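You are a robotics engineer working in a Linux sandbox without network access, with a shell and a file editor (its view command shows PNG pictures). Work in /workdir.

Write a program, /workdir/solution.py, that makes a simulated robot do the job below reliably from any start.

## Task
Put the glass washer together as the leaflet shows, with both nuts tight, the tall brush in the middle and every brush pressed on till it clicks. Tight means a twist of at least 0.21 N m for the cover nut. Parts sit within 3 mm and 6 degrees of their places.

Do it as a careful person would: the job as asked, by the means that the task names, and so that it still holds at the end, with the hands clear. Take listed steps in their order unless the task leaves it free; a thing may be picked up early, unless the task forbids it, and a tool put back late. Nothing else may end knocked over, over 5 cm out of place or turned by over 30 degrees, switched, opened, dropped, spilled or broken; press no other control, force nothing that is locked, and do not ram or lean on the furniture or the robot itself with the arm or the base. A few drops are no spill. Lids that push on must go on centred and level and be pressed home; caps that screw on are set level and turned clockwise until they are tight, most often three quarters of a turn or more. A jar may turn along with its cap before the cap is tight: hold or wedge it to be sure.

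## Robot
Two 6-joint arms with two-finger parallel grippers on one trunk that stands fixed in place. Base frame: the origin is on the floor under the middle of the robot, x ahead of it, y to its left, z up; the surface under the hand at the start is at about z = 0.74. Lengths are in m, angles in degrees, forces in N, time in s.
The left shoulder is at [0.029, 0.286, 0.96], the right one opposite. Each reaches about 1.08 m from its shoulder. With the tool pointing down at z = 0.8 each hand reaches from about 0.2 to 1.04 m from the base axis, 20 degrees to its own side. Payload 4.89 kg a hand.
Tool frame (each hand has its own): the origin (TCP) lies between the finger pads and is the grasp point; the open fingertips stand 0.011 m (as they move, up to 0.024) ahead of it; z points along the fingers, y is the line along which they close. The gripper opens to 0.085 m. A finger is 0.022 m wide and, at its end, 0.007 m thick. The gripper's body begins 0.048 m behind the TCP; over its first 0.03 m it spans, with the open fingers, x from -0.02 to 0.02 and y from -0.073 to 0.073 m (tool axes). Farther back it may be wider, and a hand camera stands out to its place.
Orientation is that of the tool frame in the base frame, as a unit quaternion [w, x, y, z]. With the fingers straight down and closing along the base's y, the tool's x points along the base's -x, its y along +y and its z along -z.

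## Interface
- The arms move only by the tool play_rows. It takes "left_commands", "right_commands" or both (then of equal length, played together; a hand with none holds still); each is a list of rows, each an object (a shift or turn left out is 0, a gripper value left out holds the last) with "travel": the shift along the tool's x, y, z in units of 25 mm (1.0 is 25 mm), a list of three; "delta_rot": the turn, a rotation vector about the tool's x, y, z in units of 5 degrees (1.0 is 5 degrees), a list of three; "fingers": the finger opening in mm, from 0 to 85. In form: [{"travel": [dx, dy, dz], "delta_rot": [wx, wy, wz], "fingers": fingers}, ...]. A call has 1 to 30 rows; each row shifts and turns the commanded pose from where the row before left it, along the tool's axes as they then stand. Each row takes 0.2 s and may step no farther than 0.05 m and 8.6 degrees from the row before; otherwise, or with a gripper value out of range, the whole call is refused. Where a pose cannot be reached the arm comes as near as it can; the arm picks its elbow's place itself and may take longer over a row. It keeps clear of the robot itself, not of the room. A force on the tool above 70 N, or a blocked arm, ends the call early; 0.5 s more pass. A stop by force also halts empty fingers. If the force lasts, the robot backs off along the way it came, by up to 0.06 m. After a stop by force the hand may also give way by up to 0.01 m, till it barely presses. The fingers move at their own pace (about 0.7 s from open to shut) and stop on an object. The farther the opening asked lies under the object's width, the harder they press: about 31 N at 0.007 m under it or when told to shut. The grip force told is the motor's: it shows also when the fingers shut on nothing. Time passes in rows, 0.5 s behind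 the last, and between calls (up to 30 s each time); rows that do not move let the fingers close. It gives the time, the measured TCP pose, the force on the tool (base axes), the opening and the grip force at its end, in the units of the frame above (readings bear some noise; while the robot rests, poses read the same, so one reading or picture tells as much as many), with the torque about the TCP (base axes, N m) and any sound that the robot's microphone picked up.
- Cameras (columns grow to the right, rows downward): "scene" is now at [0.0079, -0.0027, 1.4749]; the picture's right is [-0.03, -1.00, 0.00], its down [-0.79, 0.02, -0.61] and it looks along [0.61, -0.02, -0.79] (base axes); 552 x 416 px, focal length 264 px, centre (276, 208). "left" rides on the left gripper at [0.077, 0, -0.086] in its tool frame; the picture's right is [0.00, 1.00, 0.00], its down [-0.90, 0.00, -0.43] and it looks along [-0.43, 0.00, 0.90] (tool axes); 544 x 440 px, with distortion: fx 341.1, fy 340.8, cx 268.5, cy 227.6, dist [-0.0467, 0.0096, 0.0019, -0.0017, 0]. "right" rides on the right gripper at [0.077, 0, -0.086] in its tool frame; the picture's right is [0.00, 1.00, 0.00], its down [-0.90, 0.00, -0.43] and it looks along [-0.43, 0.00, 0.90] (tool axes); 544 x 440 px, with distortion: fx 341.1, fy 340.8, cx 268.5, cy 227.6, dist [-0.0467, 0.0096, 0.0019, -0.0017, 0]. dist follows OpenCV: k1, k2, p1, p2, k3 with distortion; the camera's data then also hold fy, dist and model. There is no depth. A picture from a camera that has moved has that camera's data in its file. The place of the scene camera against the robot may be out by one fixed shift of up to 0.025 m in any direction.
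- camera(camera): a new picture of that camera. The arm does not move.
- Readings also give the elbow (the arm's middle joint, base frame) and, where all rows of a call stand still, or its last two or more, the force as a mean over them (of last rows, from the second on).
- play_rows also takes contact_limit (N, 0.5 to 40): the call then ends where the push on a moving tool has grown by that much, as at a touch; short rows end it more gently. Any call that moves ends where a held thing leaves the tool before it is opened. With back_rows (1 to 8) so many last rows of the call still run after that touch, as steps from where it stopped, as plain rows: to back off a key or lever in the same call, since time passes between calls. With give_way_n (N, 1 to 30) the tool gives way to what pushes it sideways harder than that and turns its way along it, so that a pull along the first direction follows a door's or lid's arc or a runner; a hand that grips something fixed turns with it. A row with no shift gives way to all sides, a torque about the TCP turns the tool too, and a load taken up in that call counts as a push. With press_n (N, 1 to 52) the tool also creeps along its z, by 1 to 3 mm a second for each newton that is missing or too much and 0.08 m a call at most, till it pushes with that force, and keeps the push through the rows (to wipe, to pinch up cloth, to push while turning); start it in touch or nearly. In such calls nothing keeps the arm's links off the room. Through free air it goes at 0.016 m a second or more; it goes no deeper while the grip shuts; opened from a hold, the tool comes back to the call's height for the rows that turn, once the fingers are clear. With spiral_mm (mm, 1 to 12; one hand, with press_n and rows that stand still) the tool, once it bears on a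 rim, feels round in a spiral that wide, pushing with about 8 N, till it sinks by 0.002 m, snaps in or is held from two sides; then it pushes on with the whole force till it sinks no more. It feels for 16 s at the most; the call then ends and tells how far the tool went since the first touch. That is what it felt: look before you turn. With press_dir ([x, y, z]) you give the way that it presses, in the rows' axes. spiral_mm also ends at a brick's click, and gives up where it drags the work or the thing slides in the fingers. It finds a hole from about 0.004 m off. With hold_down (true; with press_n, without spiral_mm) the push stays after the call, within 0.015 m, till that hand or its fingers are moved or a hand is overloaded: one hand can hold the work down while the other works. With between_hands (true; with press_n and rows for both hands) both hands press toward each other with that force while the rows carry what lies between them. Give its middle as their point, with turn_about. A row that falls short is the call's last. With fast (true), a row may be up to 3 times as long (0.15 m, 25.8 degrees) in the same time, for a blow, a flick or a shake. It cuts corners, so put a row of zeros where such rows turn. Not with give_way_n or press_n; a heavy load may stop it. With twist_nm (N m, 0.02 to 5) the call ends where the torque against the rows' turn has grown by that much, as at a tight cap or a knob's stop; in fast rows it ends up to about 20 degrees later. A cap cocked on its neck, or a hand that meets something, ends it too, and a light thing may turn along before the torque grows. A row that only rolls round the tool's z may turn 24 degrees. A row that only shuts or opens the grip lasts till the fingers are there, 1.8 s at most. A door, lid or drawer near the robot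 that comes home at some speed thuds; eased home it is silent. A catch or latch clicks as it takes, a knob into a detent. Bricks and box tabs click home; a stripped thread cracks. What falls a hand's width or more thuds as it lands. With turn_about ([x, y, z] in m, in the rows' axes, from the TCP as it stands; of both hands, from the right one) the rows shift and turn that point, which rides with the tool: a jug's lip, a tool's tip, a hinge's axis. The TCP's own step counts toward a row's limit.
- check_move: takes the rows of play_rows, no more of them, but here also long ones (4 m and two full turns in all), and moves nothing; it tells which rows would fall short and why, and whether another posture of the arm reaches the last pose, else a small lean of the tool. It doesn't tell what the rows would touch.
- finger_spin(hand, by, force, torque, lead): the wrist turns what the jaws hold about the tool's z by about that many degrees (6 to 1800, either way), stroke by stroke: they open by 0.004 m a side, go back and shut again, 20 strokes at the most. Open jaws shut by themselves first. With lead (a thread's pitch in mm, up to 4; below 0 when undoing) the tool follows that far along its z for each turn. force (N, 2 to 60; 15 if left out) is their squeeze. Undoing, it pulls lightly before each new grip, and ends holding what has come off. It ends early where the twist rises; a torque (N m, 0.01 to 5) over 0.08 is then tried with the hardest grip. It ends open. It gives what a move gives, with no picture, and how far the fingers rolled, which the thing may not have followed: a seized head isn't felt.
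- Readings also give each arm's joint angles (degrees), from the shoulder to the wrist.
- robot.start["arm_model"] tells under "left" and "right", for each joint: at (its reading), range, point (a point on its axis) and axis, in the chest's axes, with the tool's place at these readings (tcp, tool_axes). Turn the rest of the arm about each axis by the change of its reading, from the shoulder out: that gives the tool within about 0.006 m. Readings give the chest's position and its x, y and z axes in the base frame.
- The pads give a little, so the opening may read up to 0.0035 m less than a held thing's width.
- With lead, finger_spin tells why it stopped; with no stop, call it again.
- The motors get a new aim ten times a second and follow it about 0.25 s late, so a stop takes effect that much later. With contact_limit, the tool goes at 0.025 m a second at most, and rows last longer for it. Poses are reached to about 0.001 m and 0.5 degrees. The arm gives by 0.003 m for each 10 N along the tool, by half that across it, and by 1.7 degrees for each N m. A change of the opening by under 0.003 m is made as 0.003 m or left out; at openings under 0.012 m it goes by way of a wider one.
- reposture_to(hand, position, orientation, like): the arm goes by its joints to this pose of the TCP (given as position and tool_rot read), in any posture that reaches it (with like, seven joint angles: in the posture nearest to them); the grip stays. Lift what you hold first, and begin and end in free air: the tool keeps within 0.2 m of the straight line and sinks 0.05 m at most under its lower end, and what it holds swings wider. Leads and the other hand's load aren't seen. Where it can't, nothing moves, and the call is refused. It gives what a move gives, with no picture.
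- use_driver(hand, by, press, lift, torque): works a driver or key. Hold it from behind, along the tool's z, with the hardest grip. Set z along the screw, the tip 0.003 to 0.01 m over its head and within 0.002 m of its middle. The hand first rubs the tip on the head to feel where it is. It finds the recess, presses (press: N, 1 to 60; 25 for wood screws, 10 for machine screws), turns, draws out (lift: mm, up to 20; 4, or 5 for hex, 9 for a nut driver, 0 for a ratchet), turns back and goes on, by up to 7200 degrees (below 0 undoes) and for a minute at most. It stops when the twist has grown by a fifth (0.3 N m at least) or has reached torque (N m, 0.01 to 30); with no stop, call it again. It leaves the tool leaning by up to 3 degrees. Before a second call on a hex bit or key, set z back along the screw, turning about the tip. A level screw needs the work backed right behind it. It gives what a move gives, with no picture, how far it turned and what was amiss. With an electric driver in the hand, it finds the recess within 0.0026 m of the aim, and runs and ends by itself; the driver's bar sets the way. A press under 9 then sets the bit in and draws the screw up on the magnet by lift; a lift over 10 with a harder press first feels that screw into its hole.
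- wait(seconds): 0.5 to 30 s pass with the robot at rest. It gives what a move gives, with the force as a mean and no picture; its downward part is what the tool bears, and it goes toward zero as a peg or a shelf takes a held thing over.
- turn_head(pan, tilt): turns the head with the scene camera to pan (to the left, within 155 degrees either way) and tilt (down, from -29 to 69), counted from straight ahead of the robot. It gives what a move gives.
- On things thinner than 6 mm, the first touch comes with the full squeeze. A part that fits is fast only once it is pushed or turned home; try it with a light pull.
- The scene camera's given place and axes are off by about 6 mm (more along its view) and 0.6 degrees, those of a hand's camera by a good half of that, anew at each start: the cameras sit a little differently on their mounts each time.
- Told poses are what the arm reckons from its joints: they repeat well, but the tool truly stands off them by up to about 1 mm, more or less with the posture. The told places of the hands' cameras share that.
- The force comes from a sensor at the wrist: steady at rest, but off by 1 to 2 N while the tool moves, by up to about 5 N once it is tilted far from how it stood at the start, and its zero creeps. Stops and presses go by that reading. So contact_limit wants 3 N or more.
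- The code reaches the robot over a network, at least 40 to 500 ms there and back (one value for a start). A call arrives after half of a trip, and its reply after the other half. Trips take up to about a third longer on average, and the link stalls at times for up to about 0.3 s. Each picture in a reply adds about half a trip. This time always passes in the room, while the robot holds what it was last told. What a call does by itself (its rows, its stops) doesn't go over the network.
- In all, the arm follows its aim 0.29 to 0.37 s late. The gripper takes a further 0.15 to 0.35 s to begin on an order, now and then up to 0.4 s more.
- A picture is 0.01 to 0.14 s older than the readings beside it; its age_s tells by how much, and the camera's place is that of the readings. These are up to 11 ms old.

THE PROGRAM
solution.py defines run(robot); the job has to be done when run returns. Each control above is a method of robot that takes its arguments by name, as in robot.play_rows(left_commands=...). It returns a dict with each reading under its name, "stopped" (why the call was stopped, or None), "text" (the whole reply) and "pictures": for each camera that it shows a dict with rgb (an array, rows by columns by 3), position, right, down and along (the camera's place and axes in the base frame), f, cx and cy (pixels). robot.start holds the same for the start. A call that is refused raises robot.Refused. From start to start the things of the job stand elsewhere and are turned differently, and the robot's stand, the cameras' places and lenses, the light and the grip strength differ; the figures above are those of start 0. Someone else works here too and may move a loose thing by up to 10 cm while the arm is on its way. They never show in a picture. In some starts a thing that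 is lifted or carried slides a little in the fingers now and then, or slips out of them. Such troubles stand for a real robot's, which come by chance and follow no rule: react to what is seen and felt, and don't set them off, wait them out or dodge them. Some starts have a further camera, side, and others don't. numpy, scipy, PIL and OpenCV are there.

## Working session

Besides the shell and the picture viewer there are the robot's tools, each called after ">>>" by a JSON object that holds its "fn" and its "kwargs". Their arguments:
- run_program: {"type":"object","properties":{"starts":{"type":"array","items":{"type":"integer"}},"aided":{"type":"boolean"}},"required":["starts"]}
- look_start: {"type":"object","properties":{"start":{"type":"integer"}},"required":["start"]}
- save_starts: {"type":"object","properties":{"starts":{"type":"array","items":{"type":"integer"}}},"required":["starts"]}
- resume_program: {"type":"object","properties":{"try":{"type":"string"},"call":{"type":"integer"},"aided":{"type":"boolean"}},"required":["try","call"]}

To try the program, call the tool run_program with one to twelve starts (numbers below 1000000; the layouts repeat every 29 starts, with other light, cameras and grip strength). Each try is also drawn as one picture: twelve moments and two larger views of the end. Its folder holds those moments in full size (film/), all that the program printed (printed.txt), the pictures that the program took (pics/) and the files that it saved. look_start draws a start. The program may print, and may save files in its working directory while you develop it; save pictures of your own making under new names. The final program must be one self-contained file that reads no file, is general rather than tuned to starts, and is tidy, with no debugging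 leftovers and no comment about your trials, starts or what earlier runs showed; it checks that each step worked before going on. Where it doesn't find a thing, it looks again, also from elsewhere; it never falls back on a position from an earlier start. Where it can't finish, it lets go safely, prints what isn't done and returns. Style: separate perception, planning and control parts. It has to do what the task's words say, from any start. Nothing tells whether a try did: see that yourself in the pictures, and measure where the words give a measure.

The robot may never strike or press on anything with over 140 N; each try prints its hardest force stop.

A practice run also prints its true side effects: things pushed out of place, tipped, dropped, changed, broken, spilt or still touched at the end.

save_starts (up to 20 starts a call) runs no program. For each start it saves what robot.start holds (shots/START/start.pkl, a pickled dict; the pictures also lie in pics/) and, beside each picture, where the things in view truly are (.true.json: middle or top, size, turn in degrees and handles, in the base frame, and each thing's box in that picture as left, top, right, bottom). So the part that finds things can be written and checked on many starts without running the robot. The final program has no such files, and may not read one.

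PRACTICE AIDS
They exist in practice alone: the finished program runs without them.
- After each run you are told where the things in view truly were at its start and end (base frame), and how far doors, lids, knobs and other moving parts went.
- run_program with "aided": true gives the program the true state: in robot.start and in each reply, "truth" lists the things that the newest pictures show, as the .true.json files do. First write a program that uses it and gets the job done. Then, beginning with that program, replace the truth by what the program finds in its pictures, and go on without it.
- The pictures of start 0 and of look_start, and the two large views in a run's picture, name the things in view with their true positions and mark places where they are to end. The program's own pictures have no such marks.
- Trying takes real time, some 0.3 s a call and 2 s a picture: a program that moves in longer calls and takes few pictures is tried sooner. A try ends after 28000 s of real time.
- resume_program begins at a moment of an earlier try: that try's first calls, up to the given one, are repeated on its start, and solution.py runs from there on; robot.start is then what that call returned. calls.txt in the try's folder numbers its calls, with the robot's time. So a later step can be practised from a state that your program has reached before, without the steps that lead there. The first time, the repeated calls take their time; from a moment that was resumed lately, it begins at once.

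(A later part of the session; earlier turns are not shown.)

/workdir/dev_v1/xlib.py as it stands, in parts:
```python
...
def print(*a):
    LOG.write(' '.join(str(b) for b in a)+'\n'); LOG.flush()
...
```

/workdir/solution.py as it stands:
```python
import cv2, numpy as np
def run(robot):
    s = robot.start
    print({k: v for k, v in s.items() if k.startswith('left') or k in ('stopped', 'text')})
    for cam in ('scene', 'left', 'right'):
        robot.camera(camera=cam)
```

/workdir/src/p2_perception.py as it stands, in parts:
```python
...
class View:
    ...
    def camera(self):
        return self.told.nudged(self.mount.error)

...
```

>>> {"fn": "resume_program", "kwargs": {"try": "030_start134", "call": 180}}

```text
start 134: the program ran to its end; ended at 342 s after 3 calls; force stops 0; side effects: washer cover is still touched; picture: runs/032_start134/film.png
truly, at the start (base frame, m): glass washer base middle [0.46, -0.1, 0.767], turned -90.0 degrees; brush gear middle [0.628, 0.397, 0.769], turned 20.0 degrees; brush gear middle [0.335, 0.134, 0.769], turned -147.0 degrees; brush gear middle [0.773, -0.388, 0.769], turned 92.0 degrees; brush gear middle [0.422, -0.346, 0.769], turned 113.0 degrees; brush gear middle [0.293, -0.21, 0.769], turned -159.0 degrees; gear cover middle [0.547, 0.113, 0.753], turned -86.0 degrees; tall brush middle [0.528, -0.413, 0.766], turned -97.0 degrees; short brush middle [0.425, -0.486, 0.766], turned -78.0 degrees; short brush middle [0.624, -0.183, 0.766], turned 115.0 degrees; short brush middle [0.557, 0.277, 0.766], turned -148.0 degrees; short brush middle [0.34, 0.281, 0.766], turned 31.0 degrees; cover nut middle [0.331, -0.105, 0.749], turned -86.0 degrees; cover nut middle [0.637,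 -0.394, 0.749], turned -25.0 degrees; leaflet middle [0.82, -0.057, 0.873], turned -81.0 degrees
truly, at the end (base frame, m): glass washer base middle [0.45, -0.109, 0.767], turned -88.0 degrees; brush gear middle [0.403, -0.16, 0.789], turned 37.0 degrees; brush gear middle [0.45, -0.11, 0.789], turned -143.0 degrees; brush gear middle [0.502, -0.157, 0.789], turned 80.0 degrees; brush gear middle [0.399, -0.061, 0.789], turned 103.0 degrees; brush gear middle [0.498, -0.058, 0.789], turned -141.0 degrees; gear cover middle [0.461, -0.075, 0.86], turned -92.0 degrees; tall brush middle [0.528, -0.413, 0.766], turned -97.0 degrees; short brush middle [0.425, -0.486, 0.766], turned -78.0 degrees; short brush middle [0.624, -0.183, 0.766], turned 115.0 degrees; short brush middle [0.557, 0.277, 0.766], turned -148.0 degrees; short brush middle [0.34, 0.281, 0.766], turned 31.0 degrees; cover nut middle [0.331, -0.105, 0.749], turned -86.0 degrees; cover nut middle [0.637, -0.394, 0.749], turned -25.0 degrees; leaflet middle [0.82, -0.057, 0.873], turned -81.0 degrees
{'stopped': None, 'text': "clock: 341.0\nleft_position: [0.5312, -0.0994, 0.8665]\nleft_tool_rot: [0.001, 0.708, 0.707, 0.002]\nleft_force: [1.3, 3.8, 7.0]\nleft_wrist_torque: [0.1, -0.15, -0.25]\nleft_finger_gap: 0.0126\nleft_grasp_force: 27.4\nleft_joint angles: [36.9, 35.8, 0.0, 84.2, 120.1, 90.2, -53.3]\nleft_elbow: [0.255, 0.265, 1.304]\nright_position: [0.4012, -0.6205, 1.0987]\nright_tool_rot: [0.0, -0.001, 1.0, 0.002]\nright_force: [-0.2, -0.5, 0.1]\nright_wrist_torque: [0.06, -0.04, 0.02]\nright_finger_gap: 0.0851\nright_grasp_force: 0.0\nright_joint angles: [-50.3, -16.1, 0.0, 110.1, 93.8, 89.9, -50.4]\nright_elbow: [-0.01, -0.325, 1.3679]\nleft joints allow a turn about the tool's z of: [120.0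, -220.0]\nchest position: [-0.0002, 0.0, 0.96]\nchest axes: [[1.0, 0.0, 0.0001], [0.0, 1.0, -0.0001], [-0.0001, 0.0001, 1.0]]\nhead pan, tilt: [-8.2, 55.2]", 'left_position': [0.5312, -0.0994, 0.8665], 'left_tool_rot': [0.001, 0.708, 0.707, 0.002], 'left_force': [1.3, 3.8, 7.0], 'left_wrist_torque': [0.1, -0.15, -0.25], 'left_finger_gap': 0.0126, 'left_grasp_force': 27.4, 'left_joint angles': [36.9, 35.8, 0.0, 84.2, 120.1, 90.2, -53.3], 'left_elbow': [0.255, 0.265, 1.304], "left joints allow a turn about the tool's z of": [120.0, -220.0]}
```

```bash
cd /workdir; cp solution_v7_final.py.bak solution.py; ls runs/031_start134/pics runs/032_start134/pics runs/032_start134/film | tr '\n' ' '; python - <<'EOF'
import glob,cv2,numpy as np
rows=[]
for r in ('031','032'):
    fs=sorted(glob.glob(f'/workdir/runs/{r}_start134/pics/*.png'))
    sc=[f for f in fs if 'scene' in f][-1]; lf=[f for f in fs if 'left' in f][-1]
    a=cv2.imread(sc); print(sc,a.shape)
    a=cv2.resize(a[110:290,140:380],None,fx=3,fy=3,interpolation=cv2.INTER_CUBIC); b=cv2.resize(cv2.imread(lf),(668,540))
    rows.append(np.hstack([a,b]))
cv2.imwrite('/tmp/s.png',np.vstack(rows))
EOF
cat src/p3_planning.py | sed -n 1,330p
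```

```text
runs/031_start134/pics: 211_scene.json 211_scene.png 212_left.json 212_left.png 213_right.json 213_right.png  runs/032_start134/film: 00_334s.png 01_334s.png 02_334s.png 03_341s.png 04_341s.png 05_341s.png 06_341s.png 07_341s.png 08_341s.png 09_342s.png 10_342s.png 11_342s.png  runs/032_start134/pics: 214_scene.json 214_scene.png 215_left.json 215_left.png 216_right.json 216_right.png /workdir/runs/031_start134/pics/211_scene.png (416, 552, 3)
/workdir/runs/032_start134/pics/214_scene.png (416, 552, 3)


# ======================================================================================
# Planning
# ======================================================================================

class Arm:
    """The kinematics of one arm, from the robot's own model."""
    LINK_RADIUS = 0.055
    SPARE = np.radians([6.5] * 6 + [1.5])       # the joints keep this far from the ends of their ranges

    def __init__(self, start, side):
        model = start["arm_model"][side]
        chest = Frame(start["chest position"], np.array(start["chest axes"]).T)
        self.points = chest(model["point"])
        self.axes = np.array(model["axis"]) @ chest.axes.T
        self.tool = chest @ Frame(model["tcp"], np.array(model["tool_axes"]).T)
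        self.yaw = pose_of(self.tool, 0.0)[3]
        self.limits = np.radians(np.array(model["range"]).T - model["at"])
        self.moving = self.axes.any(axis=1)
        self.readings = np.array(model["at"])
        self.refused = []       # poses that the robot could not reach after all

    def rough_yaw(self, readings):
        """The tool's yaw at these joint readings, good enough to count its whole turns."""
        return self.yaw + self.axes[[0, -1], 2] @ (readings - self.readings)[[0, -1]]

    def _forward(self, angles):
        """Joint places, joint axes, tool places and tool axes for rows of joint turns."""
        rotation, shift = np.tile(np.eye(3), (len(angles), 1, 1)), np.zeros((len(angles), 3))
        places, axes = [], []
        for point, axis, angle in zip(self.points, self.axes, angles.T):
            places.append(rotation @ point + shift)
            axes.append(rotation @ axis)
            rotation = rotation @ Rotation.from_rotvec(np.outer(angle, axis)).as_matrix()
            shift = places[-1] - rotation @ point
        return np.stack(places, 1), np.stack(axes, 1), rotation @ self.tool.origin + shift, rotation @ self.tool.axes

    def solve(self, poses):
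        """For each pose: whether the arm reaches it, and points along its forearm and wrist."""
        wanted = np.array([tool_frame(p).axes for p in poses])
        angles = np.zeros((len(poses), len(self.points)))
        angles[:, -1] = np.radians(poses[:, 3] - self.yaw) * self.axes[-1, 2]
        for _ in range(14):
            places, axes, tool, tool_axes = self._forward(angles)
            error = np.c_[poses[:, :3] - tool, Rotation.from_matrix(wanted @ tool_axes.swapaxes(1, 2)).as_rotvec()]
            slopes = np.concatenate([np.cross(axes, tool[:, None] - places), axes], axis=2)
            step = slopes @ np.linalg.solve(slopes.swapaxes(1, 2) @ slopes + 1e-4 * np.eye(6), error[..., None])
            angles += step[..., 0] / np.maximum(np.abs(step).max(axis=1) / 0.4, 1)
        within = np.minimum(angles - self.limits[0], self.limits[1] - angles) > self.SPARE
        reached = (np.abs(error).max(axis=1) < 0.001) & within[:, self.moving].all(axis=1)
        for refused in self.refused:
            reached &= ~alike(poses, refused)
        joints = np.concatenate([places[:, 3:6], (tool - 0.24 * tool_axes[..., 2])[:, None]], axis=1)
        links = np.linspace(joints[:, :-1], joints[:, 1:], 8, axis=2)
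        return reached, links.reshape(len(poses), -1, 3)


def body_of(gap, load=None):
    """Points on the hand and on its load, in the tool's frame."""
    hand = hand_points(round(gap, 3))
    return hand if load is None else np.vstack([hand, load.points[::3]])


def inland(point):
    """Whether what falls there stays on the table and within reach."""
    return 0.33 < point[0] < 0.85 and abs(point[1]) < 0.55


def ways(start, goal, height_cost):
    """Waypoints up, across and down, straight or by one corner, the cheapest first."""
    corners = np.vstack([circle(radius, centre=goal[:2], count=12) for radius in (0.2, 0.3)])
    options = []
    for z in np.arange(min(start[2], goal[2]), 1.25, 0.025):
        first, last = at_height(start, max(start[2], z)), at_height(goal, max(goal[2], z))
        options.append((z, [start, first, last, goal]))
        for corner in filter(inland, corners):
            before, after = (np.linalg.norm(corner[:2] - end[:2]) for end in (start, goal))
            via = np.r_[corner[:2], (first + (last - first) * before / (before + after))[2:]]
            options.append((z, [start, first, via, last, goal]))

    def cost(option):
        z, way = option
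        return np.linalg.norm(np.diff(way, axis=0)[:, :3], axis=1).sum() + height_cost * z + 0.05 * len(way)
    return [way for _, way in sorted(options, key=cost)]


def poses_along(way, shift, angle):
    """Poses after the first waypoint, no farther apart than that. Each leg has one at least."""
    poses = []
    for start, end in zip(way, way[1:]):
        count = max(np.linalg.norm(end[:3] - start[:3]) / shift, np.abs(end[3:] - start[3:]).sum() / angle, 1)
        poses += list(np.linspace(start, end, int(np.ceil(count)) + 1)[1:])
    return np.array(poses)


class Space:
    """The room that an arm has among some points."""
    AMPLE, CLEAR = 0.03, 0.022

    def __init__(self, arm, points):
        self.arm, self.tree = arm, cKDTree(points)

    def _distance(self, points, limit=AMPLE):
        return np.minimum(self.tree.query(points, distance_upper_bound=limit)[0], limit).min(axis=-1)

    def _arm_room(self, poses):
        reached, links = self.arm.solve(poses)
        return reached, self._distance(links, self.AMPLE + Arm.LINK_RADIUS) - Arm.LINK_RADIUS

    def room(self, poses, body):
        """How near the arm and the body on its tool come to a point at these poses; -1 if out of reach."""
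        reached, arm_room = self._arm_room(np.array(poses))
        return min(*arm_room, *(self._distance(tool_frame(p)(body)) for p in poses)) if reached.all() else -1.0

    def best(self, options):
        """Of (cost, poses, body, choice) options, the choice with the best balance of room and cost."""
        best, best_merit = None, -np.inf
        for cost, poses, body, choice in sorted(options, key=lambda option: option[0]):
            if -cost <= best_merit:
                break
            room = self.room(poses, body)
            merit = min(room / 0.015 - 1, 0) - cost
            if room > 0.002 and merit > best_merit:
                best, best_merit = choice, merit
        return best, best_merit

    def _risk(self, poses, needs, body, limit):
        """Grows with the room that is lacking along the poses. Not worked out beyond the limit."""
        risk = 0.0
        for tool_pose, need in zip(poses[::-1], needs[::-1]):
            risk += (max(need - self._distance(tool_frame(tool_pose)(body)), 0) / 0.016) ** 2
            if risk >= limit:
                return risk
        reached, arm_room = self._arm_room(poses)
        under_way = np.linalg.norm(poses[:, :3] - poses[0, :3], axis=1) > 0.05
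        return risk + np.sum(under_way & ~reached) + np.sum((np.maximum(needs - arm_room, 0) / 0.016) ** 2)

    def route(self, start, goal, body, height_cost):
        """The cheapest way that is clear, else the one most nearly so, else None.

        Near its ends a way needs no more room than those have themselves.
        """
        ends = np.array([start, goal])
        reached, arm_rooms = self._arm_room(ends)
        if not reached[1]:
            return None
        end_rooms = np.minimum([self._distance(tool_frame(end)(body)) for end in ends], arm_rooms)
        best, least = None, 1.0
        for way in ways(start, goal, height_cost):
            poses = poses_along(way, 0.02, 12)
            away = np.linalg.norm(poses[:, None, :2] - ends[:, :2], axis=2)
            needs = np.minimum((end_rooms - 0.002 + 0.15 * away).min(axis=1), self.CLEAR)
            risk = self._risk(poses, needs, body, least)
            if risk < least:
                best, least = way[1:], risk
            if least < 0.05:
                break
        return best


# --------------------------------------------------------------------------------------
# Grips
# --------------------------------------------------------------------------------------

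@dataclass
class Handling:
    """How a kind of part is held and put on."""
    width: float        # between the pads
    height: float       # of the grip from above, over the part's foot
    opening: float      # of the fingers on their way to it
    release: float      # of the fingers as they leave it on the washer
    entry: float        # this far above its seat, it meets the tip of its pin, stud or shaft
    rest: float         # it has gone on once it is less than this above its seat
    play: tuple         # how it may move between the fingers: shifts, then turns in radians


HANDLING = {GEAR: Handling(0.018, 0.037, 0.040, 0.036, 0.021, 0.007, (0.004, 0.001, 0.004, 0, 0, 0)),
            COVER: Handling(0.012, 0.031, 0.034, 0.030, 0.046, 0.008, (0.003, 0.001, 0.004, 0.02, 0.02, 0.02)),
            NUT: Handling(0.029, 0.0265, 0.046, 0.044, 0.017, 0.012, (0.003, 0.001, 0.003, 0, 0, 0)),
            **{brush: Handling(0.052, brush.height - 0.022, 0.072, 0.066, 0.018, 0.0125,
                               (0.0015, 0.0005, 0.002, 0.005, 0.005, 0)) for brush in BRUSHES}}
SIDE_PLAY = (0.004, 0, 0.004, 0, 0.03, 0)
SIDE_GRIP = 0.070       # a lying brush is taken this far from its top, which leaves the top free
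LEAN = 40               # any more, and the camera would come too near the table
YAWS = np.arange(-195, 196, 15)


@dataclass
class Grip:
    """How a hand takes a thing: it comes along its fingers from `approach` away."""
    pose: np.ndarray
    opening: float
    approach: float

    @property
    def above(self):
        return advanced(self.pose, -self.approach)

    @property
    def way(self):
        return np.linspace(self.pose, self.above, 4)

    def is_like(self, other):
        apart = np.abs(self.pose - other.pose) @ [1, 1, 0, 0.0005, 0.001, 0.001]
        return apart < 0.008 and self.opening == other.opening


def whole_turns(yaw, period=360):
    """The angles like this one that a wrist may have."""
    return [angle for angle in wrap(yaw, period) + np.arange(-360, 361, period) if abs(angle) < 250]


def slanted(tool_pose, usual, axis):
    """A tool pose that suits a thing whose axis is as usual, swung round to suit this axis."""
    return pose_of(Frame(tool_pose[:3], swung(usual, axis) @ tool_frame(tool_pose).axes), tool_pose[3])


def top_grips(thing):
    """The cover is taken by one of its ribs, anything else round its axis."""
    handling = HANDLING[thing.shape]
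    ribs, yaws = ((-0.07, 0.07), whole_turns(thing.frame.yaw, 180)) if thing.shape is COVER else ([0], YAWS)
    for rib, yaw, pitch in product(ribs, yaws, (0, -10, 10, -18, 18)):
        place = thing.frame([0, rib, handling.height + abs(pitch) / 8000])
        yield abs(yaw) / 900 + abs(pitch) / 40, slanted(pose(place, yaw, pitch), UP, thing.frame.axes[:, 2])


def side_grips(brush):
    """Grips near the top, or facing the foot, leave the other hand no room: they serve to move the brush."""
    axis = brush.frame.axes[:, 2]
    shifts = {0: 0, 0.012: 0.06, 0.024: 0.12, -0.02: 1.2, -0.04: 1.3}
    leans = [(0, 0), *((lean, 0) for lean in (12, -12, 25, -25)), *((0, lean) for lean in (12, -12, 25, -25))]
    for shift, skew, lean, facing in product(shifts, (0, -4, 4, -7, 7), leans, (0, 180)):
        place = brush.frame([0, 0, brush.shape.height - SIDE_GRIP - shift]) + 0.002 * UP
        cost = max(shifts[shift], facing / 150) + abs(skew) / 25 + abs(sum(lean)) / 20
        for yaw in whole_turns(heading(axis) + facing + skew):
            yield cost, slanted(pose(place, yaw, *lean), axis * (1 - UP), axis)


def righting_grips(thing):
    """At best the fingers close across the axis and lean toward its top, so that leaning back sets it up."""
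    handling = HANDLING[thing.shape]
    axis, waist = thing.frame.axes[:, 2], thing.frame([0, 0, WAISTS.get(thing.shape, thing.shape.height / 2)])
    yaws = whole_turns(heading(axis), 15 if thing.shape is NUT else 180)
    for yaw, pitch in product(yaws, np.linspace(-LEAN, LEAN, 7)):
        ahead, across, _ = axis @ turn("z", yaw)
        if pitch * ahead < 0.01:
            grip = advanced(pose(waist, yaw, pitch), 0.0075 - fingertip(handling.width))
            lowest = tool_frame(grip)(np.vstack(finger_solids(handling.width)))[:, 2].min()
            cost = abs(yaw) / 900 + 0.6 * (1 - abs(pitch) / LEAN) + 2 * min(abs(across), 1.3 - abs(across))
            yield cost, raised(grip, max(thing.floor + 0.003 - lowest, 0))


def grips(thing):
    """The ways to take a thing, each with a cost. Leaning and narrow ones serve where room or reach is short."""
    handling = HANDLING[thing.shape]
    kind = side_grips if thing.lies else righting_grips if thing.tumbled else top_grips
    approach = 0.075 if thing.lies else 0.09 if thing.shape is COVER else 0.06
    for cost, grip in kind(thing):
        yield cost, Grip(grip, handling.opening, approach)
        yield cost + (0.1 if thing.lies else 0.4), Grip(grip, handling.opening - 0.010, approach)


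def between_pads(load):
    """A brush shifted till its axis passes midway between the pads."""
    foot, axis = load.frame.origin, load.frame.axes[:, 2]
    nearest = foot - axis * np.dot(foot, axis)
    return Thing(load.shape, Frame(foot - nearest * [0, 1, 0], load.frame.axes))


def held_by_top(shape):
    return Thing(shape, Frame([0, 0, HANDLING[shape].height], turn("y", 180)))


def posing(load, target, yaw, pitch=0.0, roll=0.0):
    """The tool pose, near those angles, that brings the load, given in the tool's frame, to the target."""
    axes = tool_frame(pose([0, 0, 0], yaw, pitch, roll)).axes
    axes = swung(axes @ load.frame.axes[:, 2], target.axes[:, 2]) @ axes
    if load.shape is COVER:
        axes = turn("z", wrap(target.yaw - heading(axes @ load.frame.axes[:, 0]), 180)) @ axes
    return pose_of(Frame(target.origin - axes @ load.frame.origin, axes), yaw)


def taking_pose(side, brush):
    """Where that hand takes a brush by its top, which the other hand holds slanting up toward it."""
    swing = heading(brush.frame.axes[:, 2]) - 90 * SIDES[side]
    return posing(held_by_top(brush.shape), brush.frame, swing, 0, -45 * SIDES[side])


# --------------------------------------------------------------------------------------
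# The scene
# --------------------------------------------------------------------------------------

TABLE_TOP = box(np.arange(0.2, 1.1, 0.01), np.arange(-0.75, 0.75, 0.01), [TABLE])


class Scene:
    """What stands where, and which moves of the hands fit among it."""
    HANDOVER_GAP, HANDOVER_APPROACH = 0.080, 0.08

    def __init__(self):
        self.loose = []         # the things on the table, but for the washer
        self.base = {}          # the washer's frame as each arm reckons it
        self.filled = []        # the seats that have their part
        self.failed = []        # the poses of grips that came to nothing

    def washer_shape(self, but=None):
        return washer_shape(*(seat for seat in self.filled if seat is not but))

    def washer(self, hand, but=None):
        return Thing(self.washer_shape(but), self.base[hand.side])

    def things(self, hand, but=None):
        washer = [self.washer(hand, but)] if self.base else []
        return [*washer, *(thing for thing in self.loose if thing is not but)]

    def pieces(self, hand, but=None):
        """The things, with the washer taken apart."""
        parts = [Thing(seat.shape, self.seat_frame(hand, seat)) for seat in self.filled]
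        return [Thing(washer_shape(), self.base[hand.side]), *parts, *self.things(hand, but)[1:]]

    def add(self, hand, thing):
        """Takes note of a part. If it has fallen right onto a seat it stays there, unless it needs pressing."""
        for seat in SEATS:
            if seat.shape is thing.shape and seat not in self.filled and seat.shape not in BRUSHES:
                off = self.seat_frame(hand, seat).inverse @ thing.frame
                if off.tilt < 7 and np.hypot(*off.origin[:2]) < 0.004 and off.origin[2] < HANDLING[seat.shape].rest:
                    self.filled.append(seat)
                    return
        self.loose.append(thing)
```

View /tmp/s.png

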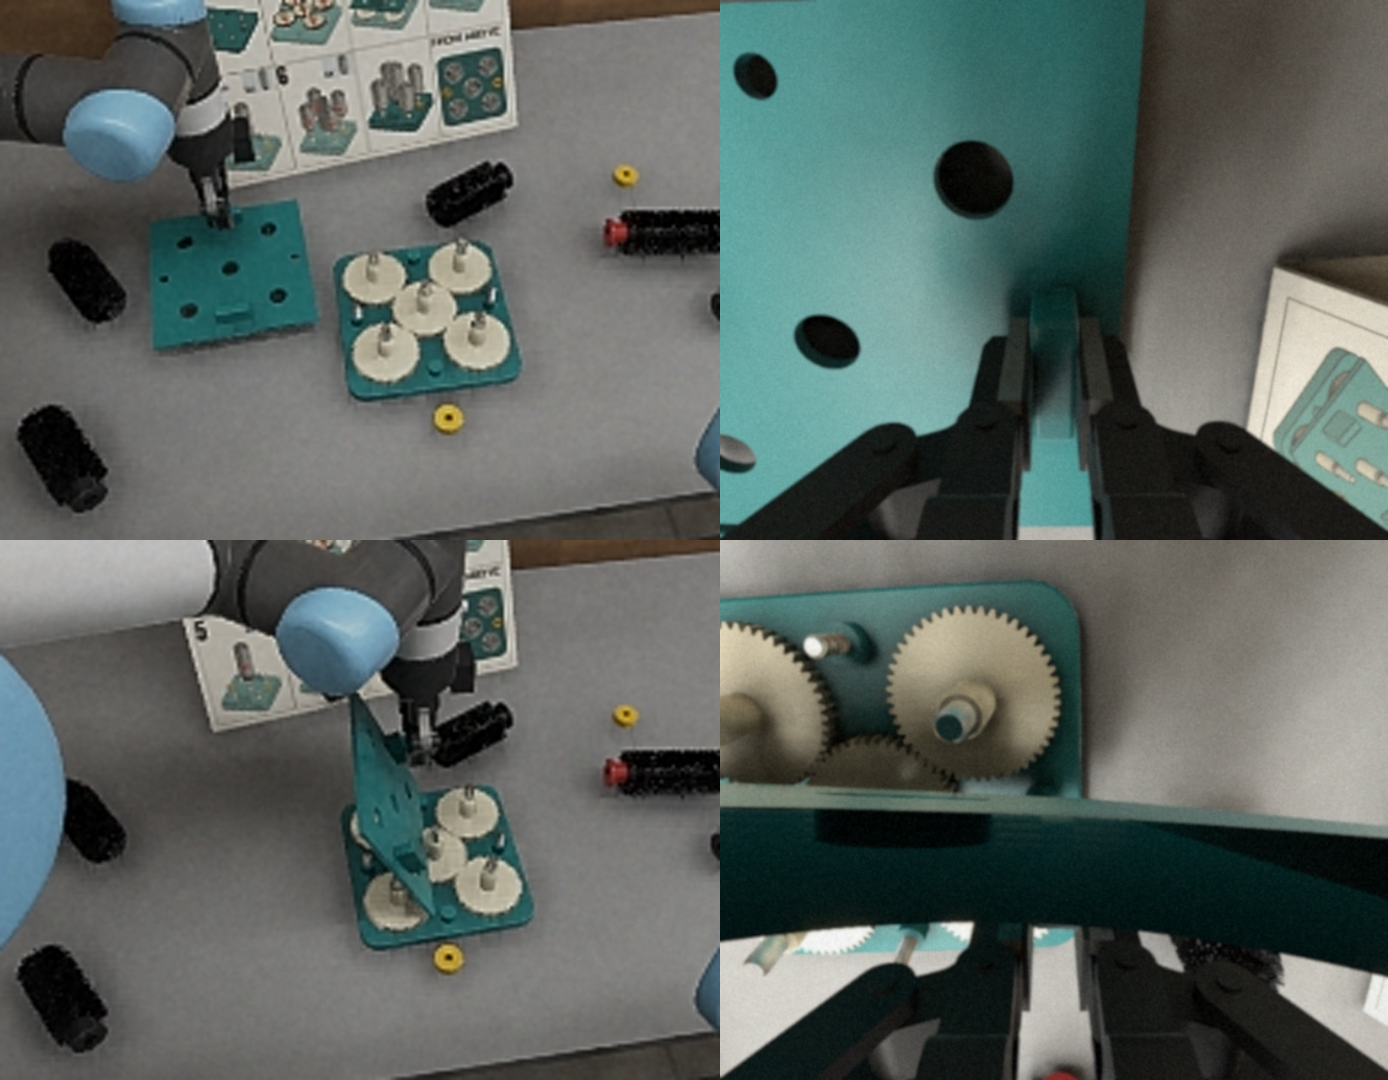

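```bash
cd /workdir; sed -n 330,520p src/p3_planning.py; grep -n "def cover_shape" -A16 src/p1b_shapes.py; grep -n "class Thing" -A75 src/p1b_shapes.py
```

```text
        self.loose.append(thing)

    def stock(self):
        """How many things of each shape should be on the table."""
        return Counter([LEAFLET, self.washer_shape(), *(seat.shape for seat in SEATS if seat not in self.filled)])

    def move_washer(self, hand, frame):
        """Takes note that, as this hand reckons, the washer now stands there."""
        self.base = self.base or dict.fromkeys(SIDES, frame)
        old = self.base[hand.side]
        change = upright(*frame.origin, old.yaw + wrap(frame.yaw - old.yaw, 90)) @ old.inverse
        self.base = {side: change @ base for side, base in self.base.items()}

    def seat_frame(self, hand, seat):
        return self.base[hand.side] @ seat.frame

    def space(self, hand, but=None, above=TABLE, further=()):
        points = np.vstack([np.zeros((0, 3)), *(thing.points for thing in self.things(hand, but)), *further])
        return Space(hand.arm, points[points[:, 2] >= above])

    def plan_route(self, hand, other, goal, gap):
        """A load is carried low, so that it comes to no harm if it falls."""
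        space = self.space(hand, further=[TABLE_TOP, tool_frame(other.aim)(body_of(other.gap, other.load))])
        return space.route(hand.aim, goal, body_of(gap, hand.load), 8.0 if hand.load else 0.1)

    def plan_grip(self, hand, thing, like=None):
        """The best grip for that hand, and its merit; `like` is one to keep to if it still serves."""
        options = []
        for cost, grip in grips(thing):
            cost += 0.5 * sum(alike(grip.pose, failed) for failed in self.failed)
            cost += 0 if like is None else np.abs(grip.pose - like.pose) @ [2, 2, 0, 0.01, 0.01, 0.01]
            if thing.shape is not COVER or self._can_place(hand, thing, grip):
                options.append((cost, grip.way, body_of(grip.opening), grip))
        return self.space(hand, thing).best(options)

    def _can_place(self, hand, thing, grip):
        """What is lying or astray does not go to its seat in this grip."""
        load = Thing(thing.shape, tool_frame(grip.pose).inverse @ thing.frame)
        return thing.lies or thing.astray or self.plan_placing(hand, load, grip.pose[3], thing)[0] is not None

    def plan_pick(self, hands, things):
        """Which of these things to take next, with which hand and how."""
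        plans = []
        for thing, hand in product(things, hands):
            grip, merit = self.plan_grip(hand, thing)
            across = max(-SIDES[hand.side] * thing.middle[1], -0.05)
            way = np.linalg.norm(hand.aim[:2] - thing.middle[:2])
            plans.append((merit - 3 * across - 0.2 * way, thing, hand, grip))
        for _, thing, hand, grip in sorted(plans, key=lambda plan: -plan[0]):
            if grip and self._can_place(hand, thing, grip):
                return thing, hand, grip
        return None

    def plan_placing(self, hand, load, near_yaw, but=None):
        """The free seat for the load and the yaw at which the hand best sets it there, and their merit."""
        seats = [seat for seat in SEATS if seat.shape is load.shape and seat not in self.filled]
        body, options = body_of(HANDLING[load.shape].release), []
        for seat in seats if self.filled else seats[:1]:
            place = self.seat_frame(hand, seat)
            for yaw in whole_turns(posing(load, place, 0.0)[3], 180) if load.shape is COVER else YAWS:
                way = [raised(posing(load, place, yaw), height) for height in (0, 0.03, 0.06)]
                options.append(((abs(yaw - near_yaw) + abs(yaw)) / 900, way, body, (seat, yaw)))
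        return self.space(hand, but, TABLE + seats[0].frame.origin[2] + 0.002).best(options)

    def plan_tightening(self, hands, seat):
        """A hand, the first if it serves, and its pose round the nut, where it has room to turn."""
        plans = []
        for rank, hand in enumerate(hands):
            place = self.seat_frame(hand, seat)([0, 0, HANDLING[NUT].height + 0.0025])
            options = [(rank / 4 + abs(yaw - 15) / 900, [pose(place, yaw + by) for by in range(-185, 16, 25)],
                        body_of(HANDLING[NUT].opening), (hand, pose(place, yaw))) for yaw in YAWS]
            plans.append(self.space(hand, seat, TABLE + seat.frame.origin[2] + 0.002).best(options))
        return max(plans, key=lambda plan: plan[1])[0]

    def plan_handover(self, giver, taker):
        """The giver's pose at a free spot low over the table, with the brush slanting up toward the taker."""
        def cost(spot):
            x, y, lift, swing = spot
            way = sum(np.linalg.norm(end[:2] - [x, y]) for end in (giver.aim, self.base[taker.side].origin))
            return way + abs(x - 0.58) + abs(y) + 8 * lift + abs(swing) / 150

        if giver.load.frame([0, 0, giver.load.shape.height])[0] > -0.055:
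            return None
        spaces = [self.space(hand, further=[TABLE_TOP]) for hand in (giver, taker)]
        bodies = body_of(self.HANDOVER_GAP, giver.load), body_of(self.HANDOVER_GAP)
        spots = product(np.arange(0.42, 0.8, 0.04), np.arange(-0.36, 0.37, 0.04), (0, 0.05, 0.12, 0.22), (0, -30, 30))
        for x, y, lift, swing in sorted(spots, key=cost):
            yaw = swing - 90 * SIDES[giver.side]
            brush = Thing(giver.load.shape, upright(x, y, TABLE + 0.045 + lift, yaw) @ Frame([0, 0, 0], turn("y", 45)))
            poses = posing(giver.load, brush.frame, yaw, 45), taking_pose(taker.side, brush)
            if all(space.room([p, advanced(p, -self.HANDOVER_APPROACH)], body) > Space.CLEAR
                   for space, p, body in zip(spaces, poses, bodies)):
                apart = Space(taker.arm, tool_frame(poses[0])(body_of(self.HANDOVER_GAP))).room(poses[1:], bodies[1])
                return poses[0] if apart > 0.004 else None
        return None

    def plan_put_down(self, hand):
        """The pose that sets the load down as nearly right as can be, at a free spot toward the middle."""
        load, options = hand.load, []
        body = body_of(HANDLING[load.shape].opening, load)
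        for yaw in hand.aim[3] + np.array([0, -90, 90]):
            axes = tool_frame(pose([0, 0, 0], yaw)).axes
            axis = axes @ load.frame.axes[:, 2]
            axes = swung(axis, axis * (1 - UP) if load.lies else UP, LEAN) @ axes
            spot = pose_of(Frame(UP * (TABLE - (load.points @ axes[2]).min()), axes), yaw)
            for x, y in product(np.arange(0.38, 0.82, 0.03), np.arange(-0.51, 0.52, 0.03)):
                spot = np.r_[x, y, spot[2:]]
                cost = np.hypot(*spot[:2] - hand.aim[:2]) + 0.7 * np.hypot(x - 0.58, y) + abs(yaw - hand.aim[3]) / 450
                options.append((cost, [spot, raised(spot, 0.04), advanced(spot, -0.06)], body, spot))
        return self.space(hand).best(options)[0]
119:def cover_shape():
120-    plate = box((-0.09, 0.09), (-0.09, 0.09), (0, 0.005))
121-    ribs = [box((-0.02, 0.02), (y - 0.006, y + 0.006), (0.005, 0.026)) for y in (-0.07, 0.07)]
122-    holes = [(*pin, 0.01025) for pin in PINS] + [(*stud, 0.005) for stud in STUDS]
123-    return Shape("cover", "teal", [plate, *ribs], [plate], holes=tuple(holes))
124-
125-
126-def nut_shape():
127-    body = revolved((0.0142, 0.004), (0.0142, 0.016), (0.0132, 0.017))
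128-    return Shape("nut", "yellow", [body, revolved((0.009, 0), (0.009, 0.004))], [body], rough=0.0004)
129-
130-
131-def brush_shape(name, length):
132-    bristles = revolved((0.0255, 0.016), (0.0265, 0.020), (0.0265, length - 0.020),
133-                        (0.023, length - 0.008), (0.013, length))
134-    hub = [revolved((0.018, 0), (0.018, 0.004)), revolved((0.012, 0.004), (0.012, 0.016))]
135-    return Shape(name, "black", [bristles, *hub], [bristles, *hub], rough=0.0012)
66:class Thing:
67-    shape: Shape
68-    frame: Frame
69-    score: float = 0.0          # the share of its outline that the pictures bear out
70-    seen: float = 0.0           # how much outline they show, in whole outlines
71-
72-    def shows(self, score, seen):
73-        return self.score > score and self.seen > seen
74-
75-    @property
76-    def middle(self):
77-        return self.frame([0, 0, self.shape.height / 2])
78-
79-    @property
80-    def lies(self):
81-        """Whether it is a brush on its side."""
82-        return self.shape in BRUSHES and abs(self.frame.tilt - 90) < 45
83-
84-    @property
85-    def tumbled(self):
86-        return self.frame.tilt > 40 and not self.lies
87-
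88-    @property
89-    def floor(self):
90-        return np.vstack(self.solids)[:, 2].min()
91-
92-    @property
93-    def astray(self):
94-        """Whether it does anything but stand or lie on the table as it should."""
95-        return abs(self.frame.tilt - 90 * self.lies) > 7 or self.floor > TABLE + 0.003
96-
97-    @property
98-    def points(self):
99-        return self.frame(self.shape.points)
100-
101-    @property
102-    def solids(self):
103-        return [self.frame(solid) for solid in self.shape.solids]
104-
105-
106-TABLE = 0.74
107-PINS = [(0.0, 0.0), *product((-0.0496, 0.0496), repeat=2)]
108-STUDS = [(-0.075, 0.0), (0.075, 0.0)]
109-BRUSH_RADIUS = 0.026
110-COVER_TOP = 0.037
111-
112-
113-def gear_shape():
114-    solids = [revolved((0.0365, 0), (0.0365, 0.010)), revolved((0.009, 0.010), (0.009, 0.040)),
115-              revolved((0.0055, 0.040), (0.0055, 0.058))]
116-    return Shape("gear", "cream", solids, [circle(0.035, 0.010, count=48)], rough=0.002)
117-
118-
119-def cover_shape():
120-    plate = box((-0.09, 0.09), (-0.09, 0.09), (0, 0.005))
121-    ribs = [box((-0.02, 0.02), (y - 0.006, y + 0.006), (0.005, 0.026)) for y in (-0.07, 0.07)]
122-    holes = [(*pin, 0.01025) for pin in PINS] + [(*stud, 0.005) for stud in STUDS]
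123-    return Shape("cover", "teal", [plate, *ribs], [plate], holes=tuple(holes))
124-
125-
126-def nut_shape():
127-    body = revolved((0.0142, 0.004), (0.0142, 0.016), (0.0132, 0.017))
128-    return Shape("nut", "yellow", [body, revolved((0.009, 0), (0.009, 0.004))], [body], rough=0.0004)
129-
130-
131-def brush_shape(name, length):
132-    bristles = revolved((0.0255, 0.016), (0.0265, 0.020), (0.0265, length - 0.020),
133-                        (0.023, length - 0.008), (0.013, length))
134-    hub = [revolved((0.018, 0), (0.018, 0.004)), revolved((0.012, 0.004), (0.012, 0.016))]
135-    return Shape(name, "black", [bristles, *hub], [bristles, *hub], rough=0.0012)
136-
137-
138-def leaflet_shape():
139-    sheet = np.array([[x, y, z] for y in (-0.21, 0.21) for x, z in ((0, 0), (0.135, 0.265))])
140-    stand = np.vstack([sheet, [[0.193, -0.21, 0], [0.193, 0.21, 0]]])
141-    return Shape("leaflet", "paper", [stand], [sheet], rough=0.0025)
```

```bash
cd /workdir; cat > solution.py <<'EOF'
def run(robot):
    r = robot.play_rows(left_commands=[{"travel": [0, 0, -1.0]}] * 6)
    print(r['left_position'], r['left_wrist_torque'], r['left_finger_gap'], r['stopped'])
    robot.camera(camera='left')
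    for k in range(3):
        r = robot.play_rows(left_commands=[{"travel": [0.97, -0.33, 0]}] * 3)
        print(r['left_position'], r['left_wrist_torque'], r['left_finger_gap'], r['stopped'])
        robot.camera(camera='left')
    robot.camera(camera='scene')
EOF
```

```text
(no output)
```

>>> {"fn": "resume_program", "kwargs": {"try": "030_start134", "call": 179}}

```text
start 134: the program ran to its end; ended at 346 s after 9 calls; force stops 0; side effects: washer cover is still touched; picture: runs/033_start134/film.png
truly, at the start (base frame, m): glass washer base middle [0.46, -0.1, 0.767], turned -90.0 degrees; brush gear middle [0.628, 0.397, 0.769], turned 20.0 degrees; brush gear middle [0.335, 0.134, 0.769], turned -147.0 degrees; brush gear middle [0.773, -0.388, 0.769], turned 92.0 degrees; brush gear middle [0.422, -0.346, 0.769], turned 113.0 degrees; brush gear middle [0.293, -0.21, 0.769], turned -159.0 degrees; gear cover middle [0.547, 0.113, 0.753], turned -86.0 degrees; tall brush middle [0.528, -0.413, 0.766], turned -97.0 degrees; short brush middle [0.425, -0.486, 0.766], turned -78.0 degrees; short brush middle [0.624, -0.183, 0.766], turned 115.0 degrees; short brush middle [0.557, 0.277, 0.766], turned -148.0 degrees; short brush middle [0.34, 0.281, 0.766], turned 31.0 degrees; cover nut middle [0.331, -0.105, 0.749], turned -86.0 degrees; cover nut middle [0.637, -0.394, 0.749], turned -25.0 degrees; leaflet middle [0.82, -0.057, 0.873], turned -81.0 degrees
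truly, at the end (base frame, m): glass washer base middle [0.46, -0.1, 0.767], turned -90.0 degrees; brush gear middle [0.411, -0.15, 0.789], turned 35.0 degrees; brush gear middle [0.46, -0.1, 0.789], turned -147.0 degrees; brush gear middle [0.51, -0.15, 0.789], turned 77.0 degrees; brush gear middle [0.411, -0.05, 0.789], turned 99.0 degrees; brush gear middle [0.51, -0.05, 0.789], turned -143.0 degrees; gear cover middle [0.46, 0.326, 0.924], turned -86.0 degrees; tall brush middle [0.528, -0.413, 0.766], turned -97.0 degrees; short brush middle [0.425, -0.486, 0.766], turned -78.0 degrees; short brush middle [0.624, -0.183, 0.766], turned 115.0 degrees; short brush middle [0.557, 0.277, 0.766], turned -148.0 degrees; short brush middle [0.34, 0.281, 0.766], turned 31.0 degrees; cover nut middle [0.331, -0.105, 0.749], turned -86.0 degrees; cover nut middle [0.637, -0.394, 0.749], turned -25.0 degrees
[0.6174, 0.1182, 0.9457] [-0.06, -0.17, -0.01] 0.0118 None
[0.5882, 0.1895, 0.9454] [-0.03, -0.12, -0.01] 0.0118 None
[0.5588, 0.2599, 0.9452] [-0.03, -0.14, -0.01] 0.0118 None
[0.5299, 0.3308, 0.9451] [-0.01, -0.14, -0.01] 0.0118 None
```

```bash
cd /workdir; cp solution_v7_final.py.bak solution.py; python - <<'EOF'
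import glob,cv2,numpy as np
fs=[sorted(glob.glob('/workdir/runs/031_start134/pics/*left.png'))[-1]]+sorted(glob.glob('/workdir/runs/033_start134/pics/*left.png'))
ims=[cv2.imread(f) for f in fs]+[cv2.resize(cv2.imread(sorted(glob.glob('/workdir/runs/033_start134/pics/*scene.png'))[-1])[80:280,60:307],(544,440))]
cv2.imwrite('/tmp/s.png',np.vstack([np.hstack(ims[:3]),np.hstack(ims[3:6])]))
EOF
```

```text
(no output)
```

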